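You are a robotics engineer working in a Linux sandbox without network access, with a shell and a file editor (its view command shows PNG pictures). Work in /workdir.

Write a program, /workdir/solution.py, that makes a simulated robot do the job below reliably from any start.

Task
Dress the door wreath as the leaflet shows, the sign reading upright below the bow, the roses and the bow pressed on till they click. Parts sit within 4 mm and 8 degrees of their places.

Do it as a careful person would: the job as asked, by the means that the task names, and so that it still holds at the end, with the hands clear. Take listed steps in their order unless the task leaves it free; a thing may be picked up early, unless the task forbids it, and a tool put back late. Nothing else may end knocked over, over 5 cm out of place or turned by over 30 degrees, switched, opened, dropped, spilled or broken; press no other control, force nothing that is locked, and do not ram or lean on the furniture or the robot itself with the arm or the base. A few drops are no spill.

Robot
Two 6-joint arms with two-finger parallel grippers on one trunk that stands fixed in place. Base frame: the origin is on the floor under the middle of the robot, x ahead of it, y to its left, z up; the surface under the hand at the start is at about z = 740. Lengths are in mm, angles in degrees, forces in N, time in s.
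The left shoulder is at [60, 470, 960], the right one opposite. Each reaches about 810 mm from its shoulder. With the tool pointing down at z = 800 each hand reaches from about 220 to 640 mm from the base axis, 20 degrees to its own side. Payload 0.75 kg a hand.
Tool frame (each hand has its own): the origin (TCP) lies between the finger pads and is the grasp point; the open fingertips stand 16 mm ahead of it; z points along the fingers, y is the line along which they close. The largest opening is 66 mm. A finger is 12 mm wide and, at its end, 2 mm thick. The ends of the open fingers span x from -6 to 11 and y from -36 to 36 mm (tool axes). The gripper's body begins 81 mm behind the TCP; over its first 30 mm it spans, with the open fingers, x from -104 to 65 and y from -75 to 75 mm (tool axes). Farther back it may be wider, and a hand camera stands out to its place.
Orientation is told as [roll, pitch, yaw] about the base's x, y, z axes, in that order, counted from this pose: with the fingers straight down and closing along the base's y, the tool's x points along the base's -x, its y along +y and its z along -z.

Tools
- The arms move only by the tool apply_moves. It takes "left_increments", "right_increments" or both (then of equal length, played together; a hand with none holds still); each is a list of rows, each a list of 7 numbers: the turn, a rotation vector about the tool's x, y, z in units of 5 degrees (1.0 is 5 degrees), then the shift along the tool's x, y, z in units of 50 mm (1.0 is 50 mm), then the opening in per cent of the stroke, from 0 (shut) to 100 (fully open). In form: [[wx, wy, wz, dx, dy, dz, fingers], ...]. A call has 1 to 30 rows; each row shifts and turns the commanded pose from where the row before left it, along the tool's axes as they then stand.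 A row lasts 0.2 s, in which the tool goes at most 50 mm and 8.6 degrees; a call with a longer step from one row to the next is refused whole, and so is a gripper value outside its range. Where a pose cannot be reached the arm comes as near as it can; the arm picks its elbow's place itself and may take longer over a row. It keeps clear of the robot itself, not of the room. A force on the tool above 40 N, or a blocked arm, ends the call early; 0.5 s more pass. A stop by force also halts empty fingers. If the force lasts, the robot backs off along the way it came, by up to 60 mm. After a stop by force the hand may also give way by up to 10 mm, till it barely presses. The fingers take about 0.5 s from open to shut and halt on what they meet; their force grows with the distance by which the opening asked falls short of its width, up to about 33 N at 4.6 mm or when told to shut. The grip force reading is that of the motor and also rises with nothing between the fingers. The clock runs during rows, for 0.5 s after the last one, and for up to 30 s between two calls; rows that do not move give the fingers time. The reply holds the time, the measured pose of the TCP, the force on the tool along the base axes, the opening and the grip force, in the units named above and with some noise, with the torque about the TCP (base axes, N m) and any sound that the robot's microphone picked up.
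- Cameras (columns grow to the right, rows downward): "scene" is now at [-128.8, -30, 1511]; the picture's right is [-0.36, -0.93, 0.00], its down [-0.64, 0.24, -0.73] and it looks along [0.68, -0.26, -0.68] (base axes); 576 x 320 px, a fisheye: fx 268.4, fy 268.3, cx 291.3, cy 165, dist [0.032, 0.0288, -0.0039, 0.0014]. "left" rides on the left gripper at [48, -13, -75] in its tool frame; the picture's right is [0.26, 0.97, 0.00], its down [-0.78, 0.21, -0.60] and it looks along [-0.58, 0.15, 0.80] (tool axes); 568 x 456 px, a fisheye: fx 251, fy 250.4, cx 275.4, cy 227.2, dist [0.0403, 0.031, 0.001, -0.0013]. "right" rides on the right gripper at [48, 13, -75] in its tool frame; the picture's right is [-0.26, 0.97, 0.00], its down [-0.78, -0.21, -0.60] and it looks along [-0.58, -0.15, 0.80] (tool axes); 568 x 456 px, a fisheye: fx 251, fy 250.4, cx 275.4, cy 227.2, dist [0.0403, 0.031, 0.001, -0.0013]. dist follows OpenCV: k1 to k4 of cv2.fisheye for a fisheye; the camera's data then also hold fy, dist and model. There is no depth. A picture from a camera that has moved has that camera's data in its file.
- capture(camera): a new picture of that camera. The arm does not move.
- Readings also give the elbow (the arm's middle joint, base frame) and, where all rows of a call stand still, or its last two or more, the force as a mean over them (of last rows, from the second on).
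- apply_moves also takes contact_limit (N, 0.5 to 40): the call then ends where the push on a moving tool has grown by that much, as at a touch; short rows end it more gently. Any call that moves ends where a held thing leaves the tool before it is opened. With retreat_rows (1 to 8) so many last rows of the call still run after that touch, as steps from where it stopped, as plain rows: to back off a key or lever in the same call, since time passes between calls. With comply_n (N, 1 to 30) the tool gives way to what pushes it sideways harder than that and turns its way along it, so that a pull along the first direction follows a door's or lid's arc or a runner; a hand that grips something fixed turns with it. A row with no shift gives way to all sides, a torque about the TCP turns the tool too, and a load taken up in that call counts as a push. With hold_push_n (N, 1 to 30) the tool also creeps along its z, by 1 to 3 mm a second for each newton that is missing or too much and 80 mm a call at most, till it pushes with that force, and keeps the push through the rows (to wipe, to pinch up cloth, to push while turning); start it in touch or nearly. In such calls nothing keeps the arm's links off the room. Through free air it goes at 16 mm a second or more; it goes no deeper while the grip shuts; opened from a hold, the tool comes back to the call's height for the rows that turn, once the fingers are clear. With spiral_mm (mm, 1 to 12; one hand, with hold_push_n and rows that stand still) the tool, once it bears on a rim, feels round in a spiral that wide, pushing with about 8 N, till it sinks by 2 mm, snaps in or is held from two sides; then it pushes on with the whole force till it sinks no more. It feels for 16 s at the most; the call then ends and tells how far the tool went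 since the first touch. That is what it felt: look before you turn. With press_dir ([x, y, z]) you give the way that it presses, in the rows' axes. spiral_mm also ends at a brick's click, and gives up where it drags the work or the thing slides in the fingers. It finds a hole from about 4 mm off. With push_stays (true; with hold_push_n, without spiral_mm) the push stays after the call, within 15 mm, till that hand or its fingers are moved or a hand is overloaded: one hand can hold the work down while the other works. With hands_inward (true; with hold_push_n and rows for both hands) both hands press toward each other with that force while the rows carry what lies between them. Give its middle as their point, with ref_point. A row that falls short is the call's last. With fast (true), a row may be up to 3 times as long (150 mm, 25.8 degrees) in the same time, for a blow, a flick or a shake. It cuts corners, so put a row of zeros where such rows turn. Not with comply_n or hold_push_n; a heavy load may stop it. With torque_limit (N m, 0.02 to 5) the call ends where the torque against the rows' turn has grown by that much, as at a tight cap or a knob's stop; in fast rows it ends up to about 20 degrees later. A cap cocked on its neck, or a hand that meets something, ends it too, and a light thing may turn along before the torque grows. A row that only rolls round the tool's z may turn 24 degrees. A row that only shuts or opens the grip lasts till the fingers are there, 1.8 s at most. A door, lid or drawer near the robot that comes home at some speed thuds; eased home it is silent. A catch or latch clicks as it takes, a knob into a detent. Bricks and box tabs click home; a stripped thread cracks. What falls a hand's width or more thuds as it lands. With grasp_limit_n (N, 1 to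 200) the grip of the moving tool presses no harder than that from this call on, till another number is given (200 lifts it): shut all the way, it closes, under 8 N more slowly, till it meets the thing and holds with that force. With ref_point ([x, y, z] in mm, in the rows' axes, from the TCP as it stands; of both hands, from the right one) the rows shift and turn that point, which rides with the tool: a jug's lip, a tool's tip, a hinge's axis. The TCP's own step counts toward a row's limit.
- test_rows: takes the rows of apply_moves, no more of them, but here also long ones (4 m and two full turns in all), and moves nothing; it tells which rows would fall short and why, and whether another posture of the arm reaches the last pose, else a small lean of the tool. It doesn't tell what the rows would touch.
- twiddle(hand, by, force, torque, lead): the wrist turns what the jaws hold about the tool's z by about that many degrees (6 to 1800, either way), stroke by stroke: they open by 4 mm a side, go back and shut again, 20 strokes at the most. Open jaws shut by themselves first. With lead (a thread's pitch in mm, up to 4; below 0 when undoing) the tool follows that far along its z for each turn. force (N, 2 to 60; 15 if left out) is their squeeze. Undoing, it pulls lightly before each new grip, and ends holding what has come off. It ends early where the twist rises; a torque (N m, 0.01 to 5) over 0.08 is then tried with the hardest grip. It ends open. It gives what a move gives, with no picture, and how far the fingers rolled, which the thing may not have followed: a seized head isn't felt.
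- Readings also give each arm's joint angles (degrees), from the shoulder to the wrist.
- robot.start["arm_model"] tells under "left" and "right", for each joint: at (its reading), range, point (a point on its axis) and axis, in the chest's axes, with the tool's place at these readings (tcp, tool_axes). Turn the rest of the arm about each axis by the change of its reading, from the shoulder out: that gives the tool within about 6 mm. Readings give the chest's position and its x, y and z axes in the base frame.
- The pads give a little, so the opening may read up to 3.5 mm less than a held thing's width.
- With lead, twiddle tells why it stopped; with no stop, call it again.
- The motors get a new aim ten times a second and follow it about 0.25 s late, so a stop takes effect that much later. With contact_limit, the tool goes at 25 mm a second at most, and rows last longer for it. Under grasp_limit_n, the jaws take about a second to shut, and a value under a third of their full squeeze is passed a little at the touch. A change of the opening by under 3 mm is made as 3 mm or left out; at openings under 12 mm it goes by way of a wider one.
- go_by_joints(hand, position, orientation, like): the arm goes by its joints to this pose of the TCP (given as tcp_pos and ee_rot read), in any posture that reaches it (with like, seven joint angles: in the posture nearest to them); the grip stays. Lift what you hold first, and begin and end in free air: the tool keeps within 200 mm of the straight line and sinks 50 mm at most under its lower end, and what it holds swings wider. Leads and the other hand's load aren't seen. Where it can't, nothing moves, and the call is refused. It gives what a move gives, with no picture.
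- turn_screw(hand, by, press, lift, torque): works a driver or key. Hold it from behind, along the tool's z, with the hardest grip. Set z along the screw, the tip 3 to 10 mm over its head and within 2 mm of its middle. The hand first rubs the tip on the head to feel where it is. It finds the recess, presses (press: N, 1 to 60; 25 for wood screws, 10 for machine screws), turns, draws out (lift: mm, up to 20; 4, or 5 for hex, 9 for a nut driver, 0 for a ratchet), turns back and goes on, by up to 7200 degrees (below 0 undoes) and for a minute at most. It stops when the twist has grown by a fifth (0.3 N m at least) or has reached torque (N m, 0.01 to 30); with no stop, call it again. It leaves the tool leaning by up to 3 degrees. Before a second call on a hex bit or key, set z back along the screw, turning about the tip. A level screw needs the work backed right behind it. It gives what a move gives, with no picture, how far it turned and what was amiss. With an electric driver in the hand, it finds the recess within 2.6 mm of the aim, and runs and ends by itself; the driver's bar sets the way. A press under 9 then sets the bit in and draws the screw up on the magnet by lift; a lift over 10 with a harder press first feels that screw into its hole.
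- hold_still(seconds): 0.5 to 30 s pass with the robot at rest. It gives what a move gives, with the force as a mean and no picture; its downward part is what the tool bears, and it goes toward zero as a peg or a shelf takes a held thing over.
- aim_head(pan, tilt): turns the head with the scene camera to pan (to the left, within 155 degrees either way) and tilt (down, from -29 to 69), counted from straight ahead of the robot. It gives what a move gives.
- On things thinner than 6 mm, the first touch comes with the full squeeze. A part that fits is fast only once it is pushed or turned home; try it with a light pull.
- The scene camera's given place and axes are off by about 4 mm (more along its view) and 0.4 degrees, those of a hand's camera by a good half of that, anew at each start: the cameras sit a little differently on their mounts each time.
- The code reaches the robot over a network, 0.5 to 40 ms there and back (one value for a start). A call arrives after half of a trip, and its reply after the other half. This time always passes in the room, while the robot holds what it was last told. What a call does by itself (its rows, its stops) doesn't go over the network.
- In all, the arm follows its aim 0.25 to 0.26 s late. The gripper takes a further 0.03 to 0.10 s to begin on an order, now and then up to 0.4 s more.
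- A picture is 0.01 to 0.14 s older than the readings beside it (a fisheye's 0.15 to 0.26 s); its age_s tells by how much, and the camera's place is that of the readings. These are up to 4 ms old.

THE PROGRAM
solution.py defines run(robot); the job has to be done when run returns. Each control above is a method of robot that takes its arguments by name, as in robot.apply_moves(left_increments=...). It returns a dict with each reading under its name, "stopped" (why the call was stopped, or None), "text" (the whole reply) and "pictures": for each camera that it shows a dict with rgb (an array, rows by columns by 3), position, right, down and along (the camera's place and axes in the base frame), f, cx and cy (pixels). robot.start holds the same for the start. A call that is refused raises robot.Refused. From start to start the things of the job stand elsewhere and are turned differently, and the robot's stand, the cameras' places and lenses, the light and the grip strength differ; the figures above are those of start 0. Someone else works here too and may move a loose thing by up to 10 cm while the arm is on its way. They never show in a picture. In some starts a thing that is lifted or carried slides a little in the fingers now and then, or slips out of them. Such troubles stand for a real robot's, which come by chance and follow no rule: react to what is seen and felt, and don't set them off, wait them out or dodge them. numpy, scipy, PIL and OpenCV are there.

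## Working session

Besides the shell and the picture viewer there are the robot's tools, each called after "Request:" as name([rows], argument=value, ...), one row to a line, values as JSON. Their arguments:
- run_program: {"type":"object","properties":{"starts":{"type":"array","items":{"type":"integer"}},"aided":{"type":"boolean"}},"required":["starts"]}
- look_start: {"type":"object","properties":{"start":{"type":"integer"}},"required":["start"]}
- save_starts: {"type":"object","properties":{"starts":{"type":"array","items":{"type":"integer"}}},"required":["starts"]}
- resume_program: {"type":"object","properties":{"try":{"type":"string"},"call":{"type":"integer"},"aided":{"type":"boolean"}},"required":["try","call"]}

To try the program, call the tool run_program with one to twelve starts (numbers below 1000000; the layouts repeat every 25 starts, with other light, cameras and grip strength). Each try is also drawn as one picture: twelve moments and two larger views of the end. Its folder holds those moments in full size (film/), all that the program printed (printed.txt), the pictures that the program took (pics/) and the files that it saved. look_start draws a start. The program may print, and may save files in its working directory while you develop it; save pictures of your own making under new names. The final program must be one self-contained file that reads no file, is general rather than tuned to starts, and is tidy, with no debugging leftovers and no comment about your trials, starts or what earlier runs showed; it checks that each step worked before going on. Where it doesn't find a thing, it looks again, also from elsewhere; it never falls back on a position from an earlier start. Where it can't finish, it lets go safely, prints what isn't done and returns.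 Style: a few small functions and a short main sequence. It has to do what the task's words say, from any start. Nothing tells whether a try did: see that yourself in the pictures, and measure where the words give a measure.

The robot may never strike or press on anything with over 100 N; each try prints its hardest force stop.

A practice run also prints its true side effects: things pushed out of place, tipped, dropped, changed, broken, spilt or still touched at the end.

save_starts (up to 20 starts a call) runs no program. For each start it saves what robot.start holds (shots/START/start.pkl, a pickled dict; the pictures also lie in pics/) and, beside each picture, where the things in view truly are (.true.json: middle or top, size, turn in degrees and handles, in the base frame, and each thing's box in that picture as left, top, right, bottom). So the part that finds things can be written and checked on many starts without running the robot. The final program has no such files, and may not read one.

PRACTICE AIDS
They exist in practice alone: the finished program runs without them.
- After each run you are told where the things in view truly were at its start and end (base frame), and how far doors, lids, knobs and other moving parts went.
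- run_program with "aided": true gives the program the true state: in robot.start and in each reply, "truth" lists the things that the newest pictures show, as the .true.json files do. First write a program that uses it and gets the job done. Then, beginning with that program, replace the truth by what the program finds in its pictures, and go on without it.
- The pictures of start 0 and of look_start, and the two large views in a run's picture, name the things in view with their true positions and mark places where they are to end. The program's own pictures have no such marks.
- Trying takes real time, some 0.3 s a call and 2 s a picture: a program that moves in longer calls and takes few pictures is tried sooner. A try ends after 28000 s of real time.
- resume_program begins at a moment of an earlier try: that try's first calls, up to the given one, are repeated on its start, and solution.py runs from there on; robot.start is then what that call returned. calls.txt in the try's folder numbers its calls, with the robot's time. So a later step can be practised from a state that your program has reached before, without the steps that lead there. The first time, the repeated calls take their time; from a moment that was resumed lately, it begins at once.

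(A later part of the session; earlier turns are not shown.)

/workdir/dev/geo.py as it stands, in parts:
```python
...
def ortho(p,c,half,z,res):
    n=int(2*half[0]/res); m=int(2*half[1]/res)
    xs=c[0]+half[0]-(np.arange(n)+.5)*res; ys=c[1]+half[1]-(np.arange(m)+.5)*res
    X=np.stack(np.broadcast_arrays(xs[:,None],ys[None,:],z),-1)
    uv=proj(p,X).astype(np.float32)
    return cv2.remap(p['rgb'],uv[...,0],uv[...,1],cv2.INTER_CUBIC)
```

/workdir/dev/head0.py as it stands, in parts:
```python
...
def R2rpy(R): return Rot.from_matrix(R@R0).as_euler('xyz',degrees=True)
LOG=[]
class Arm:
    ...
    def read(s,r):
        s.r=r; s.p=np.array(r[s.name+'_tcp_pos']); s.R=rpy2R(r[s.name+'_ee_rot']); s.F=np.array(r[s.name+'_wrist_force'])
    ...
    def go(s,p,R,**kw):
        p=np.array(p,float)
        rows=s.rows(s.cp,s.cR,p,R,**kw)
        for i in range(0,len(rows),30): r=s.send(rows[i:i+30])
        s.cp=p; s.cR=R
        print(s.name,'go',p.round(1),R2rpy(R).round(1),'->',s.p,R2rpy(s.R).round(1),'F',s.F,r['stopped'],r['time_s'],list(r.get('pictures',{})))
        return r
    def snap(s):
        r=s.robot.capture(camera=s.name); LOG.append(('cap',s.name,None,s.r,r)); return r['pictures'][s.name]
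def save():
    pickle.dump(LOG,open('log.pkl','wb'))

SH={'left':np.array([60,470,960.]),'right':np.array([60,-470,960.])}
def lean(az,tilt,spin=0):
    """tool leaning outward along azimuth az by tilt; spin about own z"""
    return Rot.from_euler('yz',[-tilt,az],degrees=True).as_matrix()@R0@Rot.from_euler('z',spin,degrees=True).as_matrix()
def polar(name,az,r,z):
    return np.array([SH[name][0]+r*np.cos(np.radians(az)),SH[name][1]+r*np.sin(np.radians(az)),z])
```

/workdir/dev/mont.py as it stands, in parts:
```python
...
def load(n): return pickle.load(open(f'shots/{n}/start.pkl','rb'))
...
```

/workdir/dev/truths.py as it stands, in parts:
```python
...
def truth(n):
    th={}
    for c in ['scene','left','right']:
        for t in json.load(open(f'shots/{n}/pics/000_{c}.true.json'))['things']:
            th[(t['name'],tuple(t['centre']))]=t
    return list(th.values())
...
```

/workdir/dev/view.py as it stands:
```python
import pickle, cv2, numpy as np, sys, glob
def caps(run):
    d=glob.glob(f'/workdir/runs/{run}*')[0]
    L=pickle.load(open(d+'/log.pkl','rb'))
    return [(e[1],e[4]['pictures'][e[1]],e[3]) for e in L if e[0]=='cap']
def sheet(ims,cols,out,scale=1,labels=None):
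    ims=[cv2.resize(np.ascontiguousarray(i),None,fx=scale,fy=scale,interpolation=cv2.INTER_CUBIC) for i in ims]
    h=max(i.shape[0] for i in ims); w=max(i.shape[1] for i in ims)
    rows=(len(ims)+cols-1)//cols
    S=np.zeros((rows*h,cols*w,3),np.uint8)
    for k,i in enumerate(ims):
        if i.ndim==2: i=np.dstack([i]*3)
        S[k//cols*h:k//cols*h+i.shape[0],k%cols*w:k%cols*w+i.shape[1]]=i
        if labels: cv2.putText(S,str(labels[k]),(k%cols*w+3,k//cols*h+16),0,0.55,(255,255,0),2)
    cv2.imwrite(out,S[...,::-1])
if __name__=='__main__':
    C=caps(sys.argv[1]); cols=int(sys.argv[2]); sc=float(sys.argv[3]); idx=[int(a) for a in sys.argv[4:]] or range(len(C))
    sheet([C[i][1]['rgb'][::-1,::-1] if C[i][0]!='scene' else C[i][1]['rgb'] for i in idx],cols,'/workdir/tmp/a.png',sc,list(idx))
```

View /workdir/tmp/a.png

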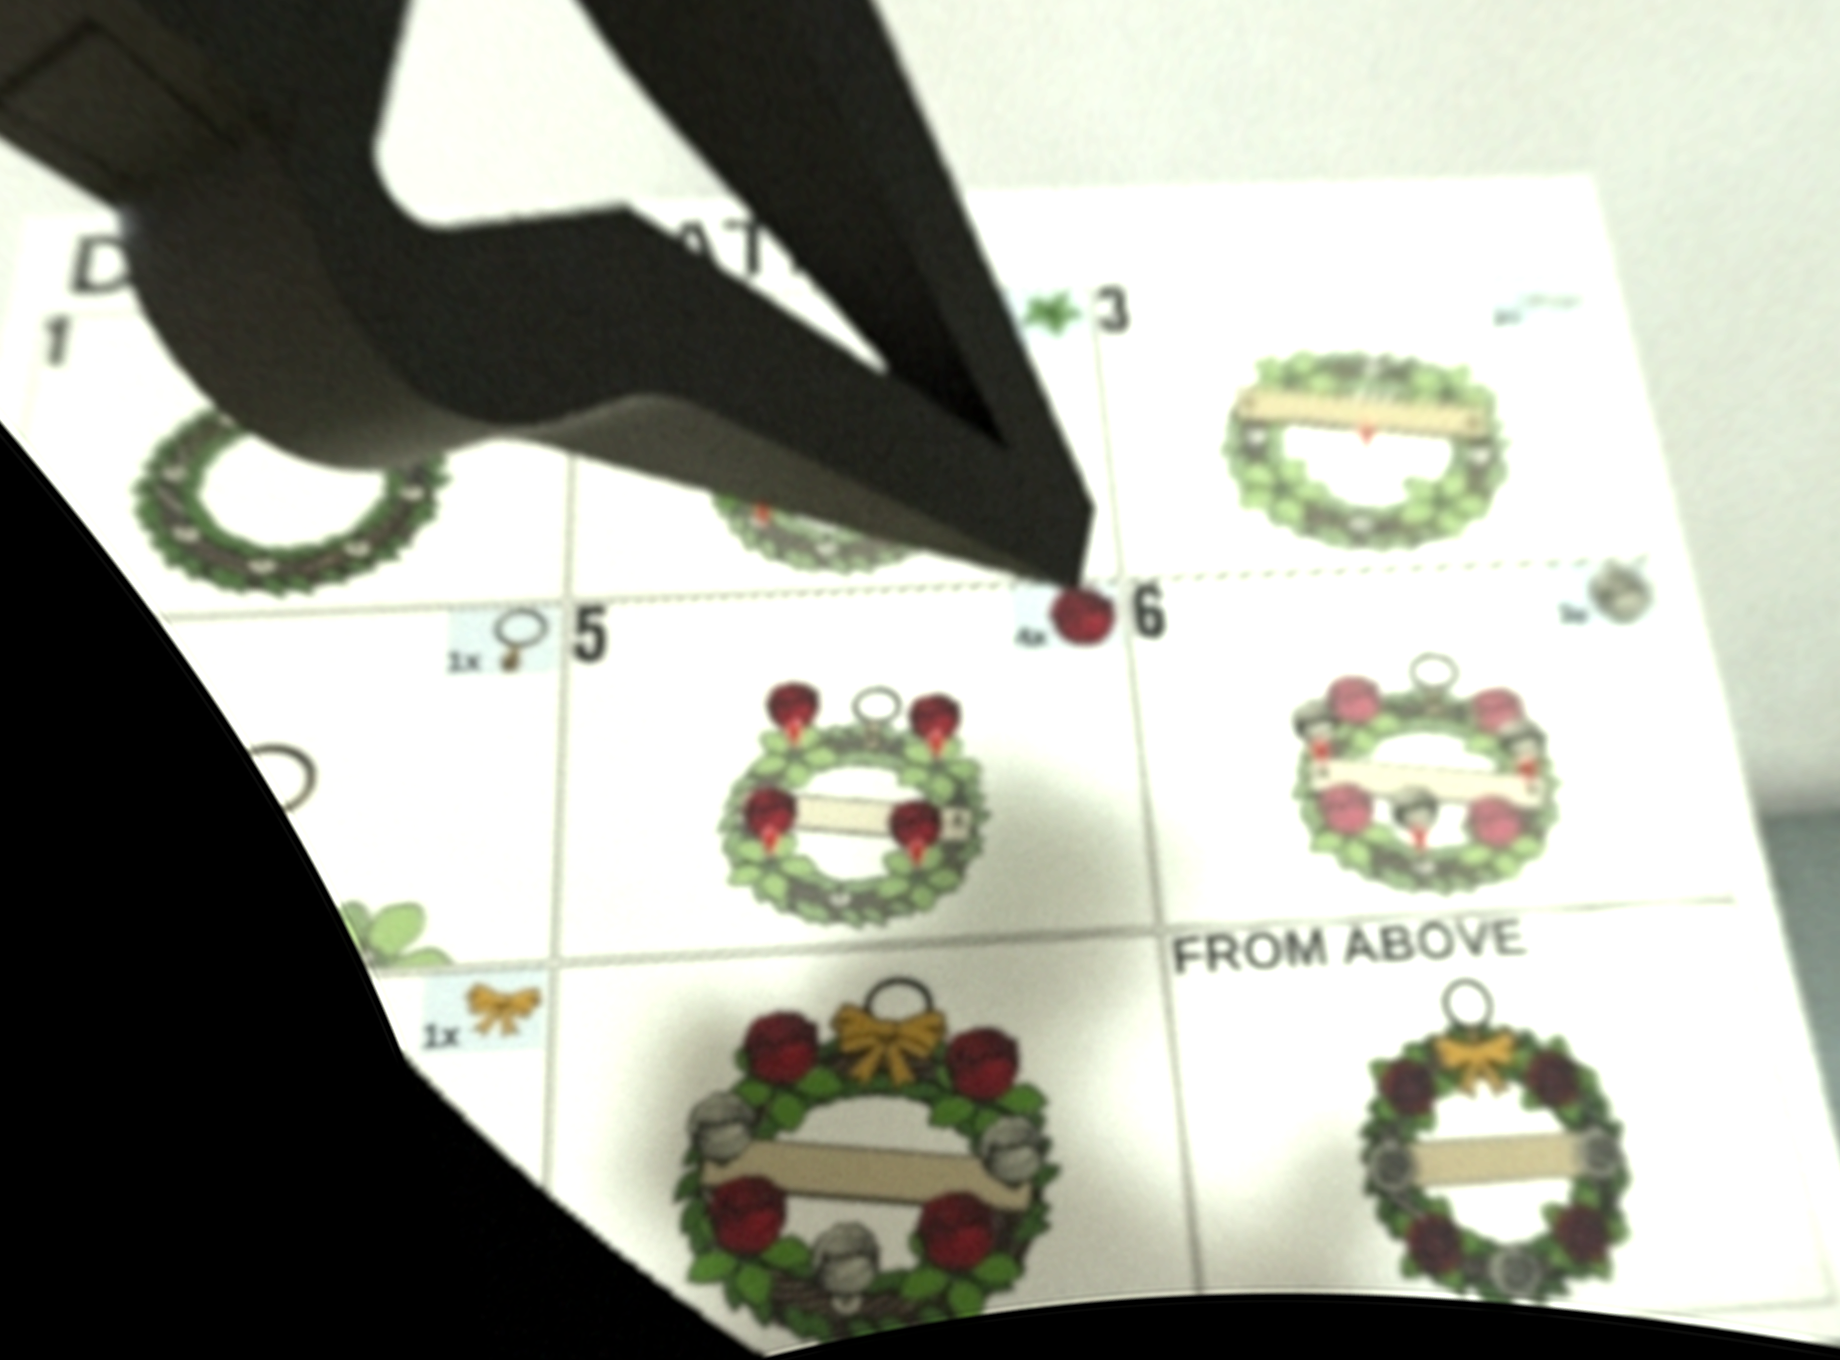

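View /workdir/tmp/b.png

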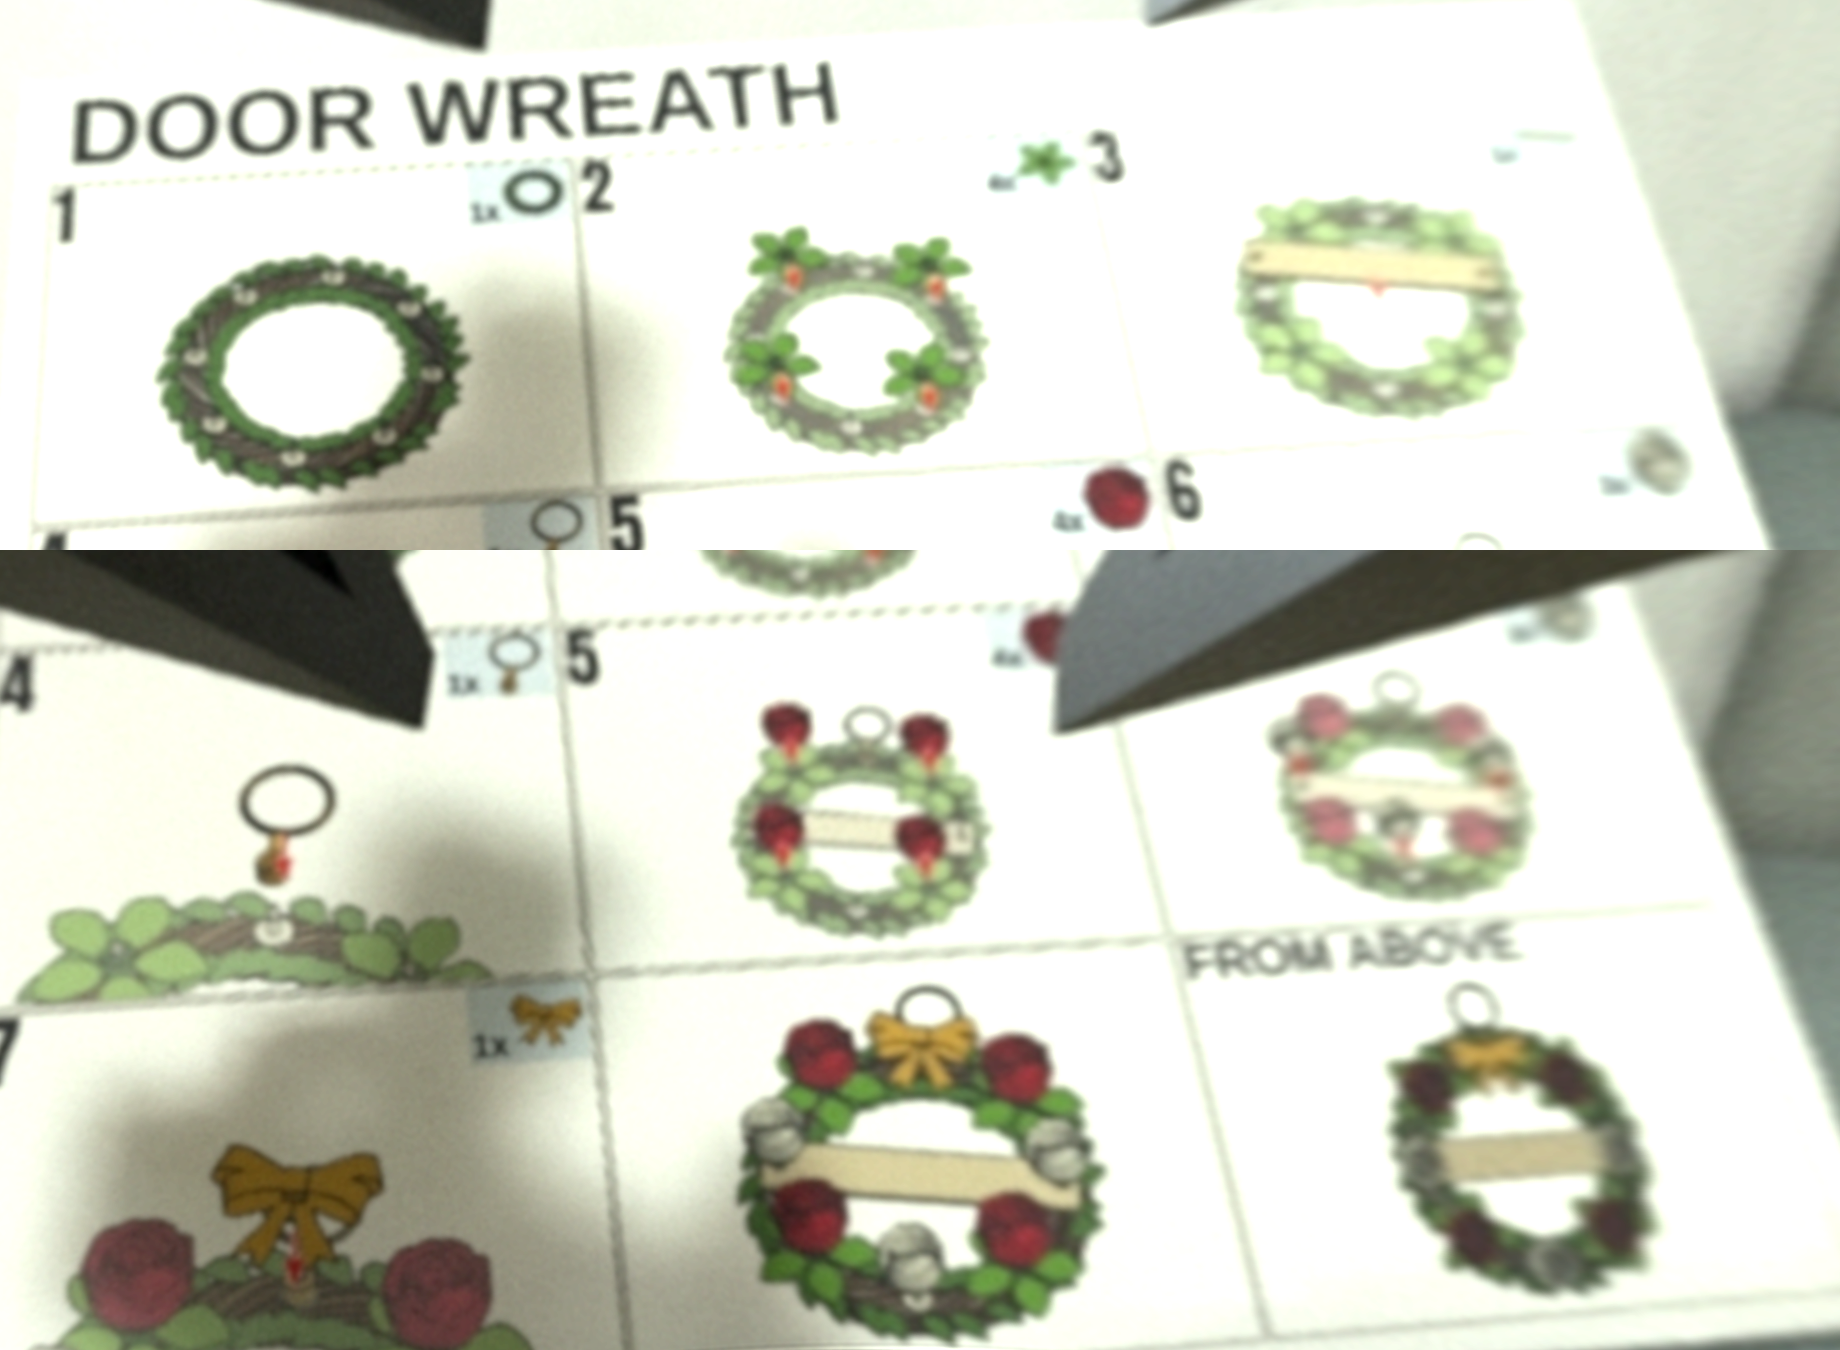

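```bash
cd /workdir && cat > dev/t1.py <<'EOF'
import sys; sys.path.insert(0,'/workdir/dev')
from geo import *; from view import *; from mont import load; from truths import truth
ims=[];lab=[]
for n,cam in [(0,'left'),(0,'right'),(21,'right'),(5,'right'),(1,'left'),(23,'left'),(19,'left'),(4,'left')]:
    t=[t for t in truth(n) if t['name']=='vine ring'][0]
    ims.append(ortho(load(n)['pictures'][cam],t['centre'],(140,140),778,0.6)); lab.append(f"{n} {t['yaw']}")
sheet(ims,4,'tmp/a.png',1,lab)
EOF
python3 dev/t1.py
```

```text
(no output)
```

View /workdir/tmp/a.png

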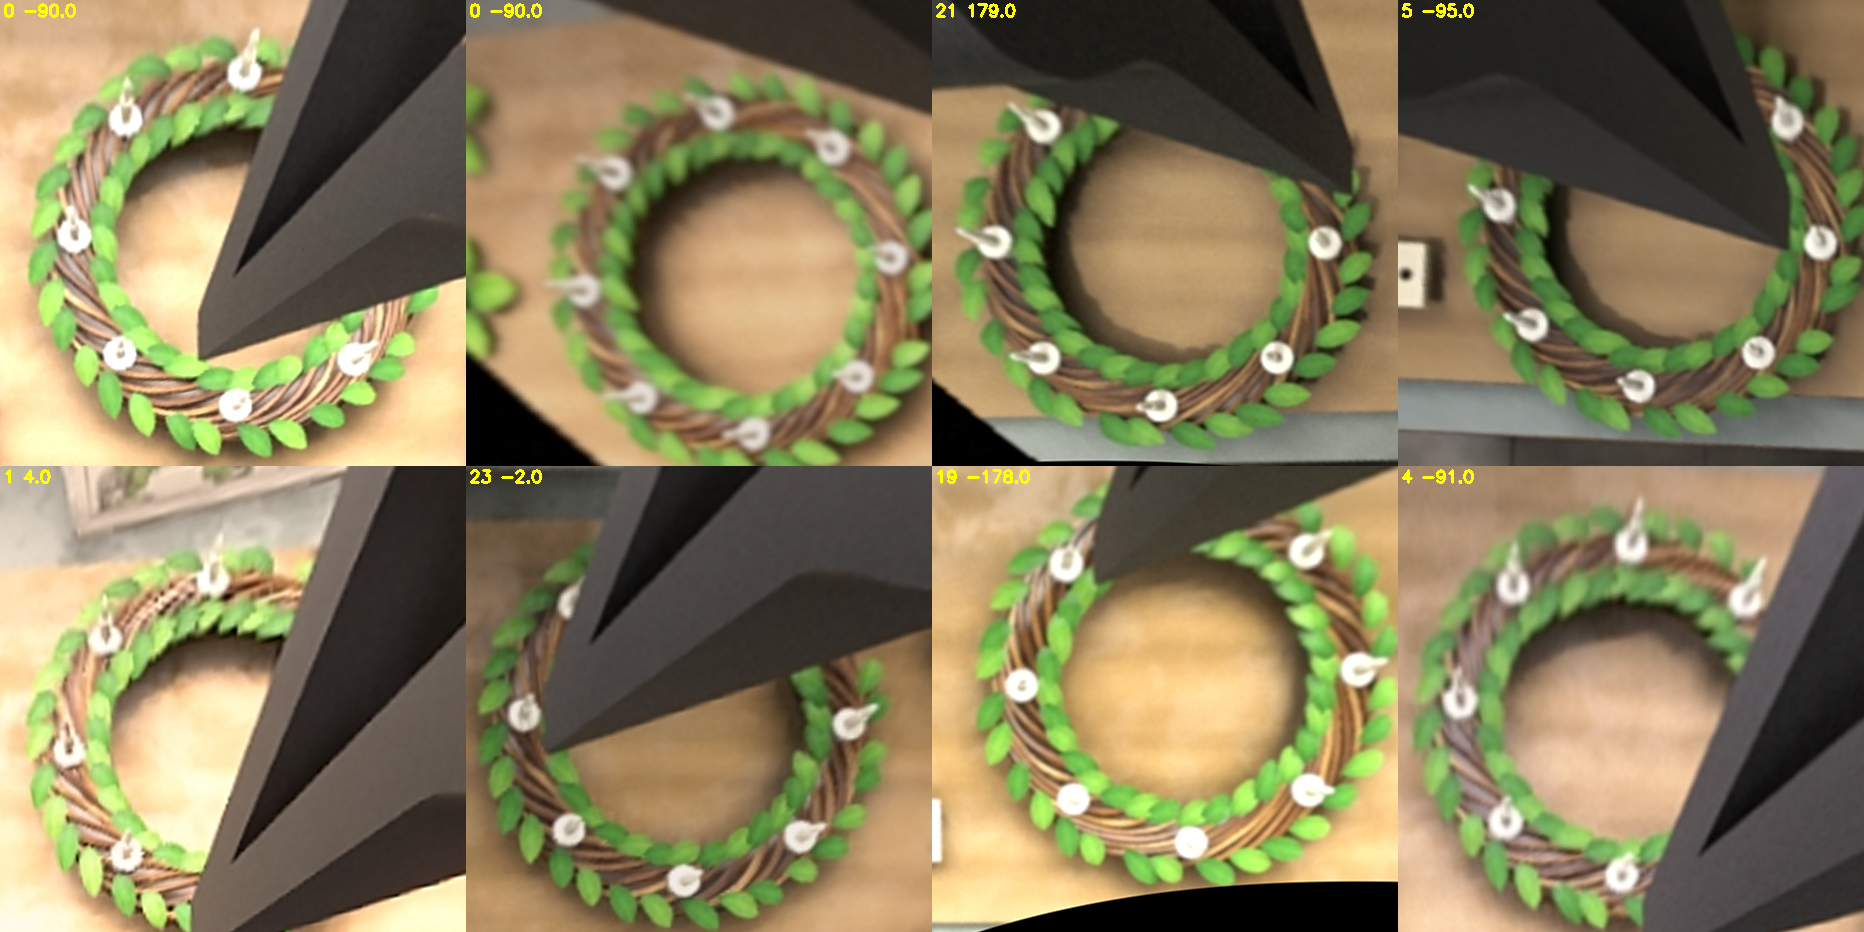

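```bash
cd /workdir && cat >> dev/head0.py <<'EOF'
SG={'left':-1,'right':1}
def _R(ax,a): return Rot.from_euler(ax,a,degrees=True).as_matrix()
def fk(name,q):
    s=SG[name]; A=_R('z',s*q[0]); B=A@_R('y',q[1]); C=B@_R('y',q[2]); R=C@Rot.from_euler('ZYZ',[s*q[3],q[4],s*q[5]],degrees=True).as_matrix()
    return SH[name]+B@[60,0,300]+C@[0,0,300]+200*R[:,2],R
def ik(name,p,R):
    s=SG[name]; w=p-200*R[:,2]-SH[name]; a=np.degrees(np.arctan2(w[1],w[0])); d=np.linalg.norm(w); u=np.hypot(60,300)
    if d>603: return None
    e=np.degrees(np.arccos((d*d-u*u-300**2)/(2*u*300))); off=np.degrees(np.arctan2(60,300))
    q2=np.degrees(np.arctan2(np.hypot(w[0],w[1]),w[2])-np.arccos((d*d+u*u-300**2)/(2*d*u)))-off; q3=e+off
    x,y,z=Rot.from_matrix((_R('z',a)@_R('y',q2+q3)).T@R).as_euler('ZYZ',degrees=True)
    return np.array([s*a,q2,q3,s*x,y,s*z])
def joints(r,name): return np.delete(np.array(r[name+'_joint angles']),2)
def ok(name,p,R):
    q=ik(name,np.array(p,float),R)
    return q is not None and -100<q[1]<69 and q[2]>22 and 10<q[4]<124 and abs(q[3])<170 and abs(q[5])<172
EOF
cat dev/head0.py > solution.py; cat >> solution.py <<'EOF'
def run(robot):
    A={'left':Arm(robot,'left'),'right':Arm(robot,'right')}
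    ring=np.array([t['centre'] for t in robot.start['truth'] if t['name']=='vine ring'][0])
    rng=np.random.default_rng(1)
    try:
        for n in A: A[n].go(polar(n,SG[n]*10,380,1000),lean(SG[n]*10,0),still=1)
        for n in A:
            a=A[n]; k=0
            az0=np.degrees(np.arctan2(*(ring-SH[n])[1::-1]))
            while k<22:
                R=lean(az0+rng.uniform(-25,25),rng.uniform(-5,35),rng.uniform(-25,25))
                d=R@np.array([-0.40,0.13*-SG[n],0.9])
                c=ring+[*rng.uniform(-50,50,2),0]-d*rng.uniform(170,300)
                p=c-R@[48,13*SG[n],-75]
                if p[2]<850 or not ok(n,p,R): continue
                k+=1
                a.go(p,R,still=3); LOG[-1][3]['cmd']=(p,R); a.snap()
            a.go(polar(n,SG[n]*10,380,1000),lean(SG[n]*10,0),still=1)
    finally:
        save()
EOF
python3 -c "
exec(open('dev/head0.py').read())
s=pickle.load(open('shots/0/start.pkl','rb'))
for n in SH:
  q=joints(s,n); p,R=fk(n,q); print(q,p,s[n+'_tcp_pos'],R2rpy(R),s[n+'_ee_rot'],ik(n,p,R))
"
```

```text
[57.  40.4 46.8  0.  93.8 56.8] [352.07881947  20.23805923 964.2596901 ] [351.7, 20.4, 964.8] [ 0.83678979  0.54754376 -0.19600153] [0.9, 0.5, -0.2] [ 5.70000000e+01  4.04000000e+01  4.68000000e+01 -3.18055468e-15
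  9.38000000e+01  5.68000000e+01]
[11.7  2.9 83.9 -0.1 94.1 11.5] [ 423.84384189 -395.00712249 1073.35165912] [423.5, -395.1, 1073.4] [-0.27729461  0.86201668  0.19154766] [-0.3, 0.9, 0.1] [11.7  2.9 83.9 -0.1 94.1 11.5]
```

Request:
run_program(starts=[0,9,7], aided=true)

```text
start 0: the program ran to its end; ended at 99 s after 92 calls; force stops 0; side effects: none; picture: runs/006_start0/film.png
truly, at the start (base frame, mm): vine ring middle [490.0, -70.0, 772.0], turned -90.0 degrees; leaf rosette middle [638.0, 267.0, 754.0], turned 117.0 degrees; leaf rosette middle [617.0, 141.0, 754.0], turned -65.0 degrees; leaf rosette middle [496.0, 292.0, 754.0], turned 13.0 degrees; leaf rosette middle [504.0, 144.0, 754.0], turned -15.0 degrees; welcome sign middle [380.0, 195.0, 761.0], turned -90.0 degrees; hanging loop middle [612.0, -270.0, 754.0], turned -90.0 degrees; red rose head middle [365.0, -260.0, 771.0], turned -90.0 degrees; red rose head middle [412.0, -381.0, 771.0], turned 167.0 degrees; red rose head middle [587.0, -456.0, 771.0], turned -92.0 degrees; red rose head middle [511.0, -537.0, 762.0], turned -33.0 degrees; white rose head middle [526.0, -352.0, 769.0], turned -52.0 degrees; white rose head middle [437.0, -257.0, 769.0], turned -11.0 degrees; white rose head middle [399.0, -524.0, 760.0], turned 123.0 degrees; gold bow middle [665.0, -381.0, 763.0], turned 179.0 degrees; wreath board middle [495.0, -70.0, 749.0], turned -90.0 degrees
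truly, at the end (base frame, mm): vine ring middle [490.0, -70.0, 772.0], turned -90.0 degrees; leaf rosette middle [638.0, 267.0, 754.0], turned 117.0 degrees; leaf rosette middle [617.0, 141.0, 754.0], turned -65.0 degrees; leaf rosette middle [496.0, 292.0, 754.0], turned 13.0 degrees; leaf rosette middle [504.0, 144.0, 754.0], turned -15.0 degrees; welcome sign middle [380.0, 195.0, 761.0], turned -90.0 degrees; hanging loop middle [612.0, -270.0, 754.0], turned -90.0 degrees; red rose head middle [365.0, -260.0, 771.0], turned -90.0 degrees; red rose head middle [412.0, -381.0, 771.0], turned 167.0 degrees; red rose head middle [587.0, -456.0, 771.0], turned -92.0 degrees; red rose head middle [511.0, -537.0, 762.0], turned -33.0 degrees; white rose head middle [526.0, -352.0, 769.0], turned -52.0 degrees; white rose head middle [437.0, -257.0, 769.0], turned -11.0 degrees; white rose head middle [399.0, -524.0, 760.0], turned 123.0 degrees; gold bow middle [665.0, -381.0, 763.0], turned 179.0 degrees; folded pink t-shirt middle [495.0, 475.0, 771.0], turned -89.0 degrees
921. ] [  4.9 -17.4  15.5] -> [ 355.5 -114.4  915. ] [  4.1 -16.8  15.6] F [ 5.   6.9 -1.1] None 61.5 []
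right go [ 470.  -121.   923.3] [ 0.  -0.1 39.9] -> [ 470.1 -124.   924. ] [-0.5  0.2 39.6] F [-8.1 -7.8 -3.1] None 63.7 []
right go [431.  -84.  908.8] [-0.  -4.7 28.1] -> [427.5 -82.4 897.7] [-0.9 -3.7 28.3] F [ 7.6  7.7 -1.1] None 65.3 []
right go [ 454.1 -102.5  857.2] [ -5.4 -25.6  40.9] -> [ 452.7 -103.9  847.2] [ -6.  -24.3  41.1] F [ 6.4  7.  -1.7] None 67.3 []
right go [ 415.3 -105.1  912.9] [ -0.7 -12.7  29.1] -> [ 412.8 -110.8  898.8] [ -1.9 -11.4  29.5] F [-0.8  0.5 -3.7] None 69.0 []
right go [ 382.5 -129.5  949.6] [ 0.3 -9.1 25.9] -> [ 384.1 -128.5  941.5] [-0.6 -8.5 26.4] F [6.5 7.1 0.1] None 70.6 []
right go [ 426.2 -152.5  906.6] [ -3.8 -28.1  60.6] -> [ 427.3 -152.4  902.1] [ -4.1 -27.4  60.7] F [ 5.4  3.6 -1.3] None 73.0 []
right go [ 455.8 -109.7  852.7] [ -1.4 -14.   33.7] -> [ 455.3 -111.2  852. ] [ -1.9 -13.5  33.8] F [-5.6 -5.2  0. ] None 75.2 []
right go [ 476.4 -121.   864.9] [ -2.2 -20.5  48. ] -> [ 475.8 -121.6  854.2] [ -2.7 -19.1  48.2] F [ 7.8  6.5 -1.7] None 76.9 []
right go [ 398.5 -119.   939.7] [ -2.7 -13.4  70.3] -> [ 402.4 -119.5  930.2] [ -2.8 -12.6  70.2] F [ 7.   5.4 -1. ] None 78.9 []
right go [ 403.4 -115.9  907.9] [ 1.1 -6.  39.6] -> [ 404.  -118.3  906.2] [ 0.6 -5.6 39.8] F [-4.9 -5.9 -0.1] None 81.1 []
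right go [423.2 -62.5 850.9] [ 3.7 -8.3 14. ] -> [423.4 -67.  850.2] [ 2.9 -8.2 14.6] F [-6.3 -7.2  0.5] None 83.1 []
right go [ 452.2 -140.9  896.3] [ -0.9 -12.6  56.3] -> [ 453.3 -142.5  886.2] [ -1.3 -11.   56.1] F [ 7.1  5.3 -2.5] None 85.4 []
right go [ 391.8 -110.5  889.3] [  0.3 -10.7  29.3] -> [ 393.8 -111.6  880.2] [ -0.4 -10.   29.8] F [ 6.7  6.8 -1.6] None 87.4 []
right go [452.4 -78.5 858.3] [ -3.4 -10.2  41.6] -> [452.7 -80.2 855.2] [-3.8 -9.8 41.3] F [-7.4 -7.4 -0.7] None 89.0 []
right go [486.7 -77.8 861.6] [ -1.2 -17.2  57.8] -> [486.  -81.3 858.3] [ -1.8 -16.3  57.9] F [-5.9 -4.4  1.2] None 90.7 []
right go [ 426.1 -129.5  852.6] [-10.3 -30.1  46.2] -> [ 426.5 -132.6  846.1] [-11.  -28.8  46.4] F [ 5.8  5.9 -3. ] None 92.7 []
right go [ 386.4 -123.3  854.2] [-14.8 -28.8  74.3] -> [ 388.  -124.5  847.3] [-15.  -27.8  74.5] F [ 4.5  5.8 -3.1] None 94.7 []
right go [384.1 -93.1 876.7] [ -7.7 -32.7  46.4] -> [385.2 -98.2 872.2] [ -8.4 -31.8  46.8] F [-2.5 -4.5 -0.3] None 96.7 []
right go [ 434.2 -404.  1000. ] [ 0.  0. 10.] -> [ 431.3 -404.8 1000.4] [-0.1 -0.1 10.1] F [-5.8 -1.3 -1.5] None 99.2 []

start 9: the program ran to its end; ended at 99 s after 92 calls; force stops 0; side effects: none; picture: runs/006_start9/film.png
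truly, at the start (base frame, mm): vine ring middle [490.0, -20.0, 772.0], turned -90.0 degrees; leaf rosette middle [730.0, 349.0, 745.0], turned 101.0 degrees; leaf rosette middle [617.0, 191.0, 754.0], turned -65.0 degrees; leaf rosette middle [485.0, 319.0, 754.0], turned -79.0 degrees; leaf rosette middle [504.0, 194.0, 754.0], turned -15.0 degrees; welcome sign middle [380.0, 245.0, 761.0], turned -90.0 degrees; hanging loop middle [612.0, -220.0, 754.0], turned -90.0 degrees; red rose head middle [365.0, -210.0, 771.0], turned -90.0 degrees; red rose head middle [408.0, -306.0, 771.0], turned -15.0 degrees; red rose head middle [365.0, -380.0, 771.0], turned -90.0 degrees; red rose head middle [531.0, -295.0, 771.0], turned -55.0 degrees; white rose head middle [537.0, -392.0, 769.0], turned -41.0 degrees; white rose head middle [436.0, -224.0, 769.0], turned 175.0 degrees; white rose head middle [438.0, -470.0, 760.0], turned 87.0 degrees; gold bow middle [708.0, -326.0, 754.0], turned -148.0 degrees; wreath board middle [495.0, -20.0, 749.0], turned -90.0 degrees
truly, at the end (base frame, mm): vine ring middle [490.0, -20.0, 772.0], turned -90.0 degrees; leaf rosette middle [730.0, 349.0, 745.0], turned 101.0 degrees; leaf rosette middle [617.0, 191.0, 754.0], turned -65.0 degrees; leaf rosette middle [485.0, 319.0, 754.0], turned -79.0 degrees; leaf rosette middle [504.0, 194.0, 754.0], turned -15.0 degrees; welcome sign middle [380.0, 245.0, 761.0], turned -90.0 degrees; hanging loop middle [612.0, -220.0, 754.0], turned -90.0 degrees; red rose head middle [365.0, -210.0, 771.0], turned -90.0 degrees; red rose head middle [408.0, -306.0, 771.0], turned -15.0 degrees; red rose head middle [365.0, -380.0, 771.0], turned -90.0 degrees; red rose head middle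 [531.0, -295.0, 771.0], turned -55.0 degrees; white rose head middle [537.0, -392.0, 769.0], turned -41.0 degrees; white rose head middle [436.0, -224.0, 769.0], turned 175.0 degrees; white rose head middle [438.0, -470.0, 760.0], turned 87.0 degrees; gold bow middle [708.0, -326.0, 754.0], turned -148.0 degrees; folded pink t-shirt middle [495.0, 525.0, 771.0], turned -89.0 degrees
 [ -5.1 -13.4  47.2] F [ 4.1  4.2 -1.8] None 59.9 []
right go [417.5 -51.8 959.3] [-0.5 -1.9 39. ] -> [418.8 -53.4 960.6] [-0.9 -1.9 39.2] F [-8.3 -9.2 -2.3] None 61.6 []
right go [451.8 -67.6 873.5] [-3.3 -8.8 47.8] -> [451.4 -68.3 869.1] [-3.3 -8.1 47.8] F [ 4.7  5.2 -0.3] None 63.4 []
right go [488.  -41.1 853.5] [ -1.5 -10.4  36.1] -> [487.6 -40.8 854.7] [ -1.6 -10.4  36.4] F [-8.3 -9.4 -1.1] None 64.9 []
right go [445.8 -97.5 922.2] [ -8.1 -18.   77.6] -> [445.1 -97.2 911.6] [ -7.6 -16.8  77.5] F [ 6.9  6.5 -0.8] None 67.2 []
right go [ 357.  -177.5  919.3] [ -6.9 -21.7  73. ] -> [ 357.1 -176.7  913.9] [ -6.7 -20.7  73.4] F [ 4.7  4.8 -0.6] None 69.0 []
right go [404.6 -61.6 896.7] [  0.9 -17.   32.2] -> [404.9 -63.6 897.3] [  0.5 -17.   32.4] F [-4.  -6.1 -1. ] None 71.3 []
right go [389.9 -89.3 902.1] [  3.9 -12.7  52.3] -> [391.5 -89.  892.9] [  3.6 -11.7  52.2] F [ 5.3  6.5 -1.6] None 73.2 []
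right go [483.8 -47.3 913.4] [-0.4 -5.  57.4] -> [485.3 -44.5 918.1] [-0.6 -5.7 57.5] F [-0.2 -0.4  1.8] None 75.0 []
right go [421.8 -64.8 860.3] [-0.3  2.6 32.6] -> [422.4 -67.6 847.6] [-1.1  3.8 32.9] F [ 8.4  9.3 -2. ] None 77.0 []
right go [357.6 -70.5 921. ] [  4.9 -17.4  18.9] -> [358.8 -71.3 911.5] [  3.9 -16.4  19.4] F [ 5.2  7.9 -1.4] None 78.9 []
right go [471.2 -74.1 923.3] [ 0.  -0.1 43.3] -> [472.4 -74.3 923.7] [-0.2 -0.1 43.1] F [-9.5 -9.2 -2. ] None 81.0 []
right go [431.8 -37.6 908.8] [-0.  -4.7 31.4] -> [431.  -36.9 894.1] [-0.6 -3.3 32. ] F [ 9.8 11.9  0.2] None 82.6 []
right go [456.2 -57.  857.2] [ -5.4 -25.6  44.3] -> [456.  -57.7 844.9] [ -5.5 -24.3  44.2] F [ 6.5  8.7 -2.7] None 84.5 []
right go [416.8 -60.3 912.9] [ -0.7 -12.7  32.4] -> [416.6 -62.8 897.8] [ -1.8 -11.2  32.7] F [ 0.6  0.5 -3.5] None 86.2 []
right go [384.  -85.4 949.6] [ 0.3 -9.1 29.3] -> [385.5 -84.  939.4] [-0.2 -8.4 29.6] F [ 6.2  7.5 -1.1] None 87.8 []
right go [ 433.1 -108.6  906.6] [ -3.8 -28.1  64. ] -> [ 433.8 -108.8  900. ] [ -3.7 -26.9  63.9] F [ 5.9  3.9 -0.1] None 90.1 []
right go [456.7 -62.4 852.7] [ -1.4 -14.   37.1] -> [457.1 -64.  852.6] [ -1.7 -14.2  37.3] F [-5.6 -6.1 -0.1] None 92.2 []
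right go [478.9 -74.6 864.9] [ -2.2 -20.5  51.3] -> [478.4 -75.9 851.6] [ -2.3 -18.9  51.3] F [ 6.2  6.6 -3. ] None 94.0 []
right go [404.1 -73.  939.7] [ -2.7 -13.4  73.7] -> [403.8 -74.2 926.8] [ -2.5 -11.8  73.6] F [ 3.   3.1 -3.4] None 95.9 []
right go [ 434.2 -404.  1000. ] [ 0.  0. 10.] -> [ 433.6 -402.1  991.1] [ 0.5  1.1 10.1] F [ 0.8 -0.1 -3.4] None 98.6 []

start 7: the program ran to its end; ended at 103 s after 92 calls; force stops 0; side effects: none; picture: runs/006_start7/film.png
truly, at the start (base frame, mm): vine ring middle [490.0, 30.0, 772.0], turned -90.0 degrees; leaf rosette middle [640.0, 388.0, 754.0], turned 120.0 degrees; leaf rosette middle [638.0, 245.0, 754.0], turned 99.0 degrees; leaf rosette middle [503.0, 362.0, 754.0], turned -40.0 degrees; leaf rosette middle [504.0, 244.0, 754.0], turned -15.0 degrees; welcome sign middle [380.0, 295.0, 761.0], turned -90.0 degrees; hanging loop middle [612.0, -170.0, 754.0], turned -90.0 degrees; red rose head middle [343.0, -170.0, 771.0], turned 90.0 degrees; red rose head middle [402.0, -406.0, 762.0], turned 89.0 degrees; red rose head middle [331.0, -318.0, 771.0], turned 75.0 degrees; red rose head middle [455.0, -228.0, 771.0], turned -13.0 degrees; white rose head middle [548.0, -330.0, 769.0], turned -108.0 degrees; white rose head middle [503.0, -138.0, 769.0], turned 54.0 degrees; white rose head middle [447.0, -330.0, 769.0], turned -90.0 degrees; gold bow middle [654.0, -273.0, 763.0], turned -58.0 degrees; wreath board middle [495.0, 30.0, 749.0], turned -90.0 degrees
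truly, at the end (base frame, mm): vine ring middle [490.0, 30.0, 772.0], turned -90.0 degrees; leaf rosette middle [640.0, 388.0, 754.0], turned 120.0 degrees; leaf rosette middle [638.0, 245.0, 754.0], turned 99.0 degrees; leaf rosette middle [503.0, 362.0, 754.0], turned -40.0 degrees; leaf rosette middle [504.0, 244.0, 754.0], turned -15.0 degrees; welcome sign middle [380.0, 295.0, 761.0], turned -90.0 degrees; hanging loop middle [612.0, -170.0, 754.0], turned -90.0 degrees; red rose head middle [343.0, -170.0, 771.0], turned 90.0 degrees; red rose head middle [402.0, -406.0, 762.0], turned 89.0 degrees; red rose head middle [331.0, -318.0, 771.0], turned 75.0 degrees; red rose head middle [455.0, -228.0, 771.0], turned -13.0 degrees; white rose head middle [548.0, -330.0, 769.0], turned -108.0 degrees; white rose head middle [503.0, -138.0, 769.0], turned 54.0 degrees; white rose head middle [447.0, -330.0, 769.0], turned -90.0 degrees; gold bow middle [654.0, -273.0, 763.0], turned -58.0 degrees; folded pink t-shirt middle [495.0, 575.0, 771.0], turned -89.0 degrees
4.3] F [ 4.9  7.3 -0.4] None 62.2 []
right go [381.    8.4 853. ] [  8.7 -33.5  18.8] -> [379.6   4.5 853.8] [  8.4 -33.3  19.1] F [-3.  -7.   1.9] None 64.3 []
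right go [443.   31.2 869.7] [ -6.3 -13.8  68.3] -> [442.5  31.6 870.3] [ -6.5 -13.5  68.4] F [-10.3 -14.3  -0.4] None 67.1 []
right go [496.8 -70.9 874.3] [ -3.2 -12.3  76.6] -> [497.8 -72.7 860.5] [ -2.5 -11.3  76.3] F [12.  10.1 -0.7] None 68.8 []
right go [411.9 -52.5 872.3] [-10.8 -23.2  68.3] -> [411.1 -53.1 863.1] [-10.6 -22.3  68.5] F [ 7.1  7.5 -1.8] None 70.6 []
right go [425.6  -3.  856.8] [  2.3 -24.2  61.8] -> [424.2  -4.8 857.8] [  2.1 -24.2  62.3] F [-5.9 -7.5  0.6] None 72.1 []
right go [396.9  -7.2 868.5] [  1.3 -33.5  25.7] -> [397.2  -7.4 858.6] [  0.5 -32.8  26.2] F [ 2.8  5.7 -2.6] None 74.5 []
right go [465.4 -18.3 854.6] [ -4.8 -14.7  50.4] -> [464.9 -18.6 855.3] [ -4.8 -14.5  50.5] F [-9.5 -9.2 -0.5] None 76.6 []
right go [453.1 -20.1 873.5] [-3.3 -8.8 50.8] -> [453.8 -20.8 874.7] [-3.3 -8.6 50.7] F [-7.4 -7.8 -0.1] None 78.0 []
right go [451.5 -51.3 922.2] [ -8.1 -18.   80.6] -> [451.1 -50.8 911.9] [ -7.6 -17.1  80.5] F [6.5 6.2 0.2] None 80.1 []
right go [ 363.1 -131.8  919.3] [ -6.9 -21.7  76. ] -> [ 364.1 -132.2  915.4] [ -6.9 -20.9  76.3] F [ 5.4  5.7 -0.5] None 81.9 []
right go [406.5 -16.  896.7] [  0.9 -17.   35.2] -> [405.8 -17.3 898.1] [  1.  -17.2  35.4] F [-5.7 -8.1 -2.1] None 84.2 []
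right go [393.  -42.1 902.1] [  3.9 -12.7  55.3] -> [393.3 -40.5 893.6] [  3.9 -12.1  55.4] F [ 6.5  8.1 -2.2] None 86.2 []
right go [421.9 -16.  860.3] [-0.3  2.6 35.6] -> [423.  -16.4 862.3] [-0.1  2.7 35.8] F [ -9.6 -12.6  -0.2] None 88.1 []
right go [359.3 -26.2 921. ] [  4.9 -17.4  21.9] -> [358.8 -26.3 912.1] [  4.2 -16.4  22.2] F [5.4 9.5 0. ] None 90.1 []
right go [458.4 -10.8 857.2] [ -5.4 -25.6  47.3] -> [457.6 -14.2 857.8] [ -5.3 -25.1  47. ] F [-5.6 -6.8  1.2] None 92.0 []
right go [418.4 -14.8 912.9] [ -0.7 -12.7  35.4] -> [418.4 -17.3 907.4] [ -1.3 -12.1  35.9] F [-4.3 -5.8 -3.1] None 93.8 []
right go [385.6 -40.5 949.6] [ 0.3 -9.1 32.3] -> [387.6 -39.5 939.9] [-0.2 -8.7 32.5] F [ 6.  10.  -0.3] None 95.3 []
right go [439.5 -63.8 906.6] [ -3.8 -28.1  67. ] -> [439.3 -63.7 898.4] [ -3.3 -27.1  66.9] F [ 6.9  6.9 -1.4] None 97.7 []
right go [457.7 -14.7 852.7] [ -1.4 -14.   40.1] -> [457.  -15.9 853.3] [ -1.5 -13.9  40.3] F [-8.4 -9.7 -0.1] None 99.8 []
right go [ 434.2 -404.  1000. ] [ 0.  0. 10.] -> [ 437.1 -401.9  994.8] [0.7 0.4 9.9] F [ 5.1  1.  -1.5] None 102.8 []
```

```bash
cd /workdir; ls runs
```

```text
002_start1
004_start0
005_start16
006_start0
006_start7
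006_start9
```

```bash
cd /workdir && sed -i "s/^        print(s.name,'go'/        say(s.name,'go'/; s/^LOG=\[\]/LOG=[]\ndef say(*a): print(*a,file=open('notes.txt','a'))/" dev/head0.py && python3 dev/view.py 006_start9 3 1.05 1 4 7 24 28 33
```

```text
(no output)
```

View /workdir/tmp/a.png

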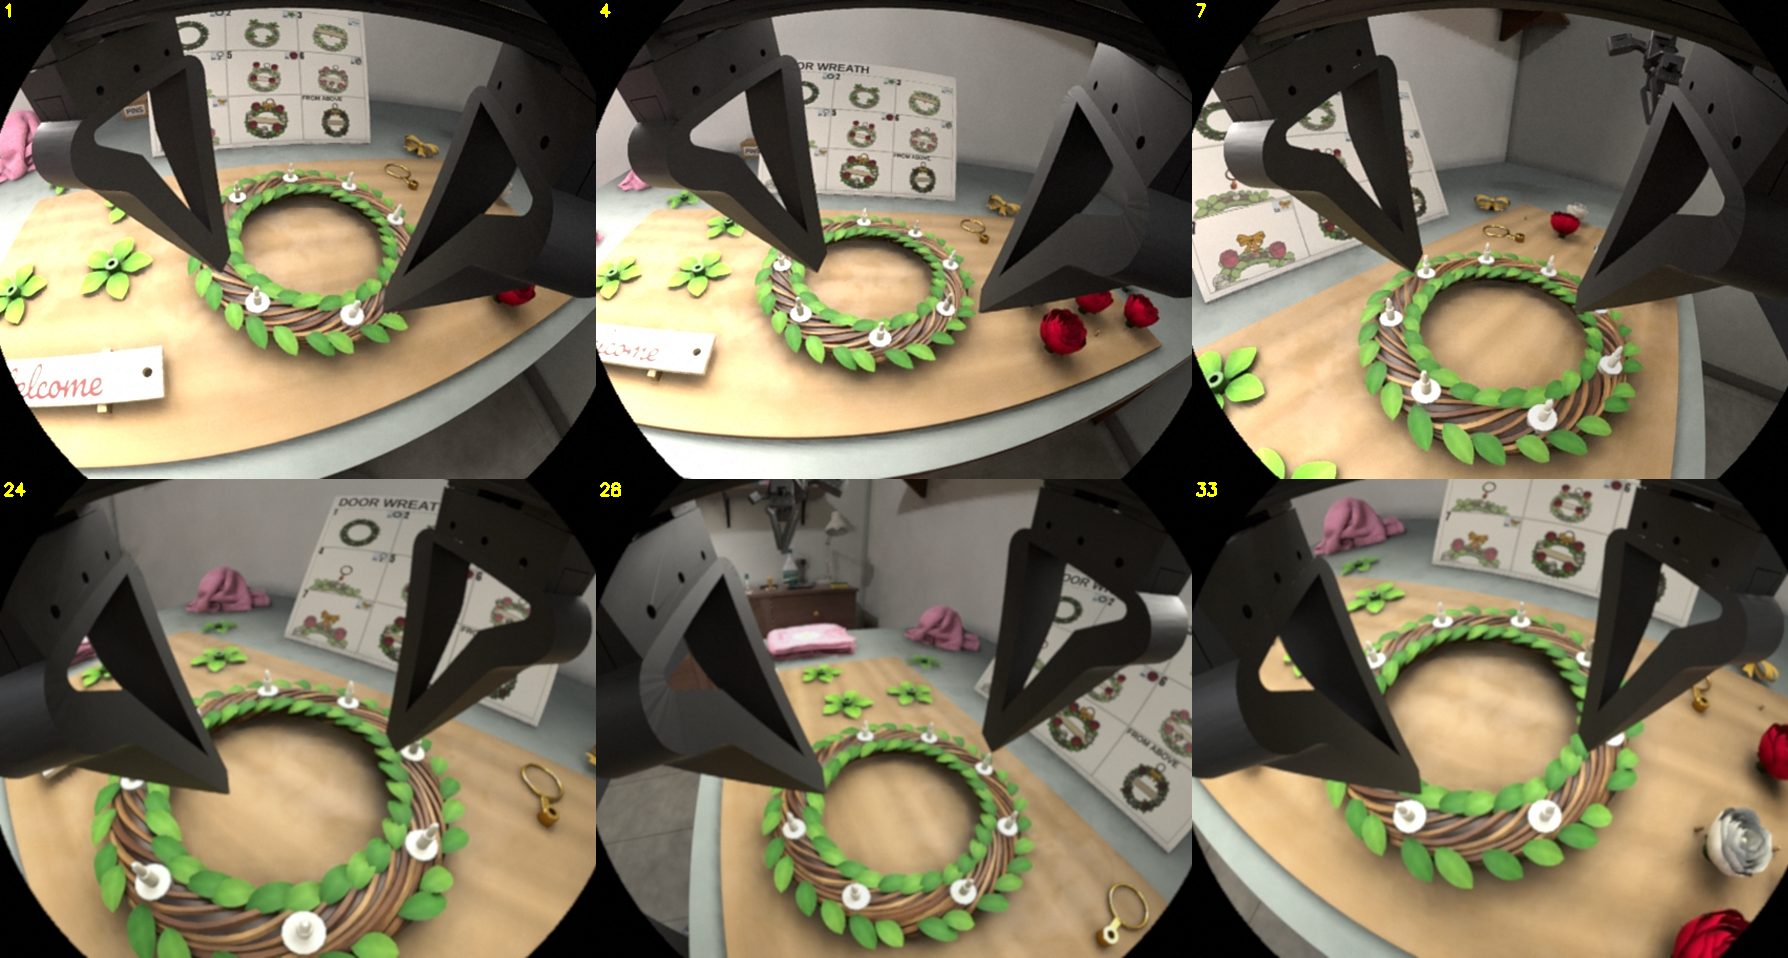

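```bash
cd /workdir && cat dev/head0.py > solution.py; cat >> solution.py <<'EOF'
def run(robot):
    A={'left':Arm(robot,'left'),'right':Arm(robot,'right')}
    T=robot.start['truth']
    try:
        for n in A: A[n].go(polar(n,SG[n]*10,380,1000),lean(SG[n]*10,0),still=1)
        done=set()
        for t in T:
            key=(t['name'],t['tilt']>10)
            if key in done or 'board' in t['name'] or 'shirt' in t['name'] or 'leaflet' in t['name']: continue
            done.add(key)
            c=np.array(t['centre']); n='left' if c[1]>100 else 'right'; a=A[n]
            if 'ring' in t['name']: c=c+[-70,-70,0]
            if 'sign' in t['name']: c=c+[0,100,0]
            az=np.degrees(np.arctan2(*(c-SH[n])[1::-1])); top=t['foot_top_z'][1]
            for tilt,back,up,daz in [(0,-35,32,0),(35,15,25,-30),(40,15,25,30)]:
                R=lean(az+daz,tilt); p=np.array([c[0],c[1],top+up])-back*np.array([np.cos(np.radians(az+daz)),np.sin(np.radians(az+daz)),0])
                if not ok(n,p,R): continue
                if np.linalg.norm(a.cp[:2]-p[:2])>10:
                    a.go([*a.cp[:2],860],a.cR); a.go([*p[:2],860],R)
                a.go(p,R,still=3); a.snap(); LOG[-1][4]['what']=t
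            a.go([*a.cp[:2],860],a.cR)
            a.go(polar(n,SG[n]*10,380,1000),lean(SG[n]*10,0),still=1)
    finally:
        save()
EOF
```

```text
(no output)
```

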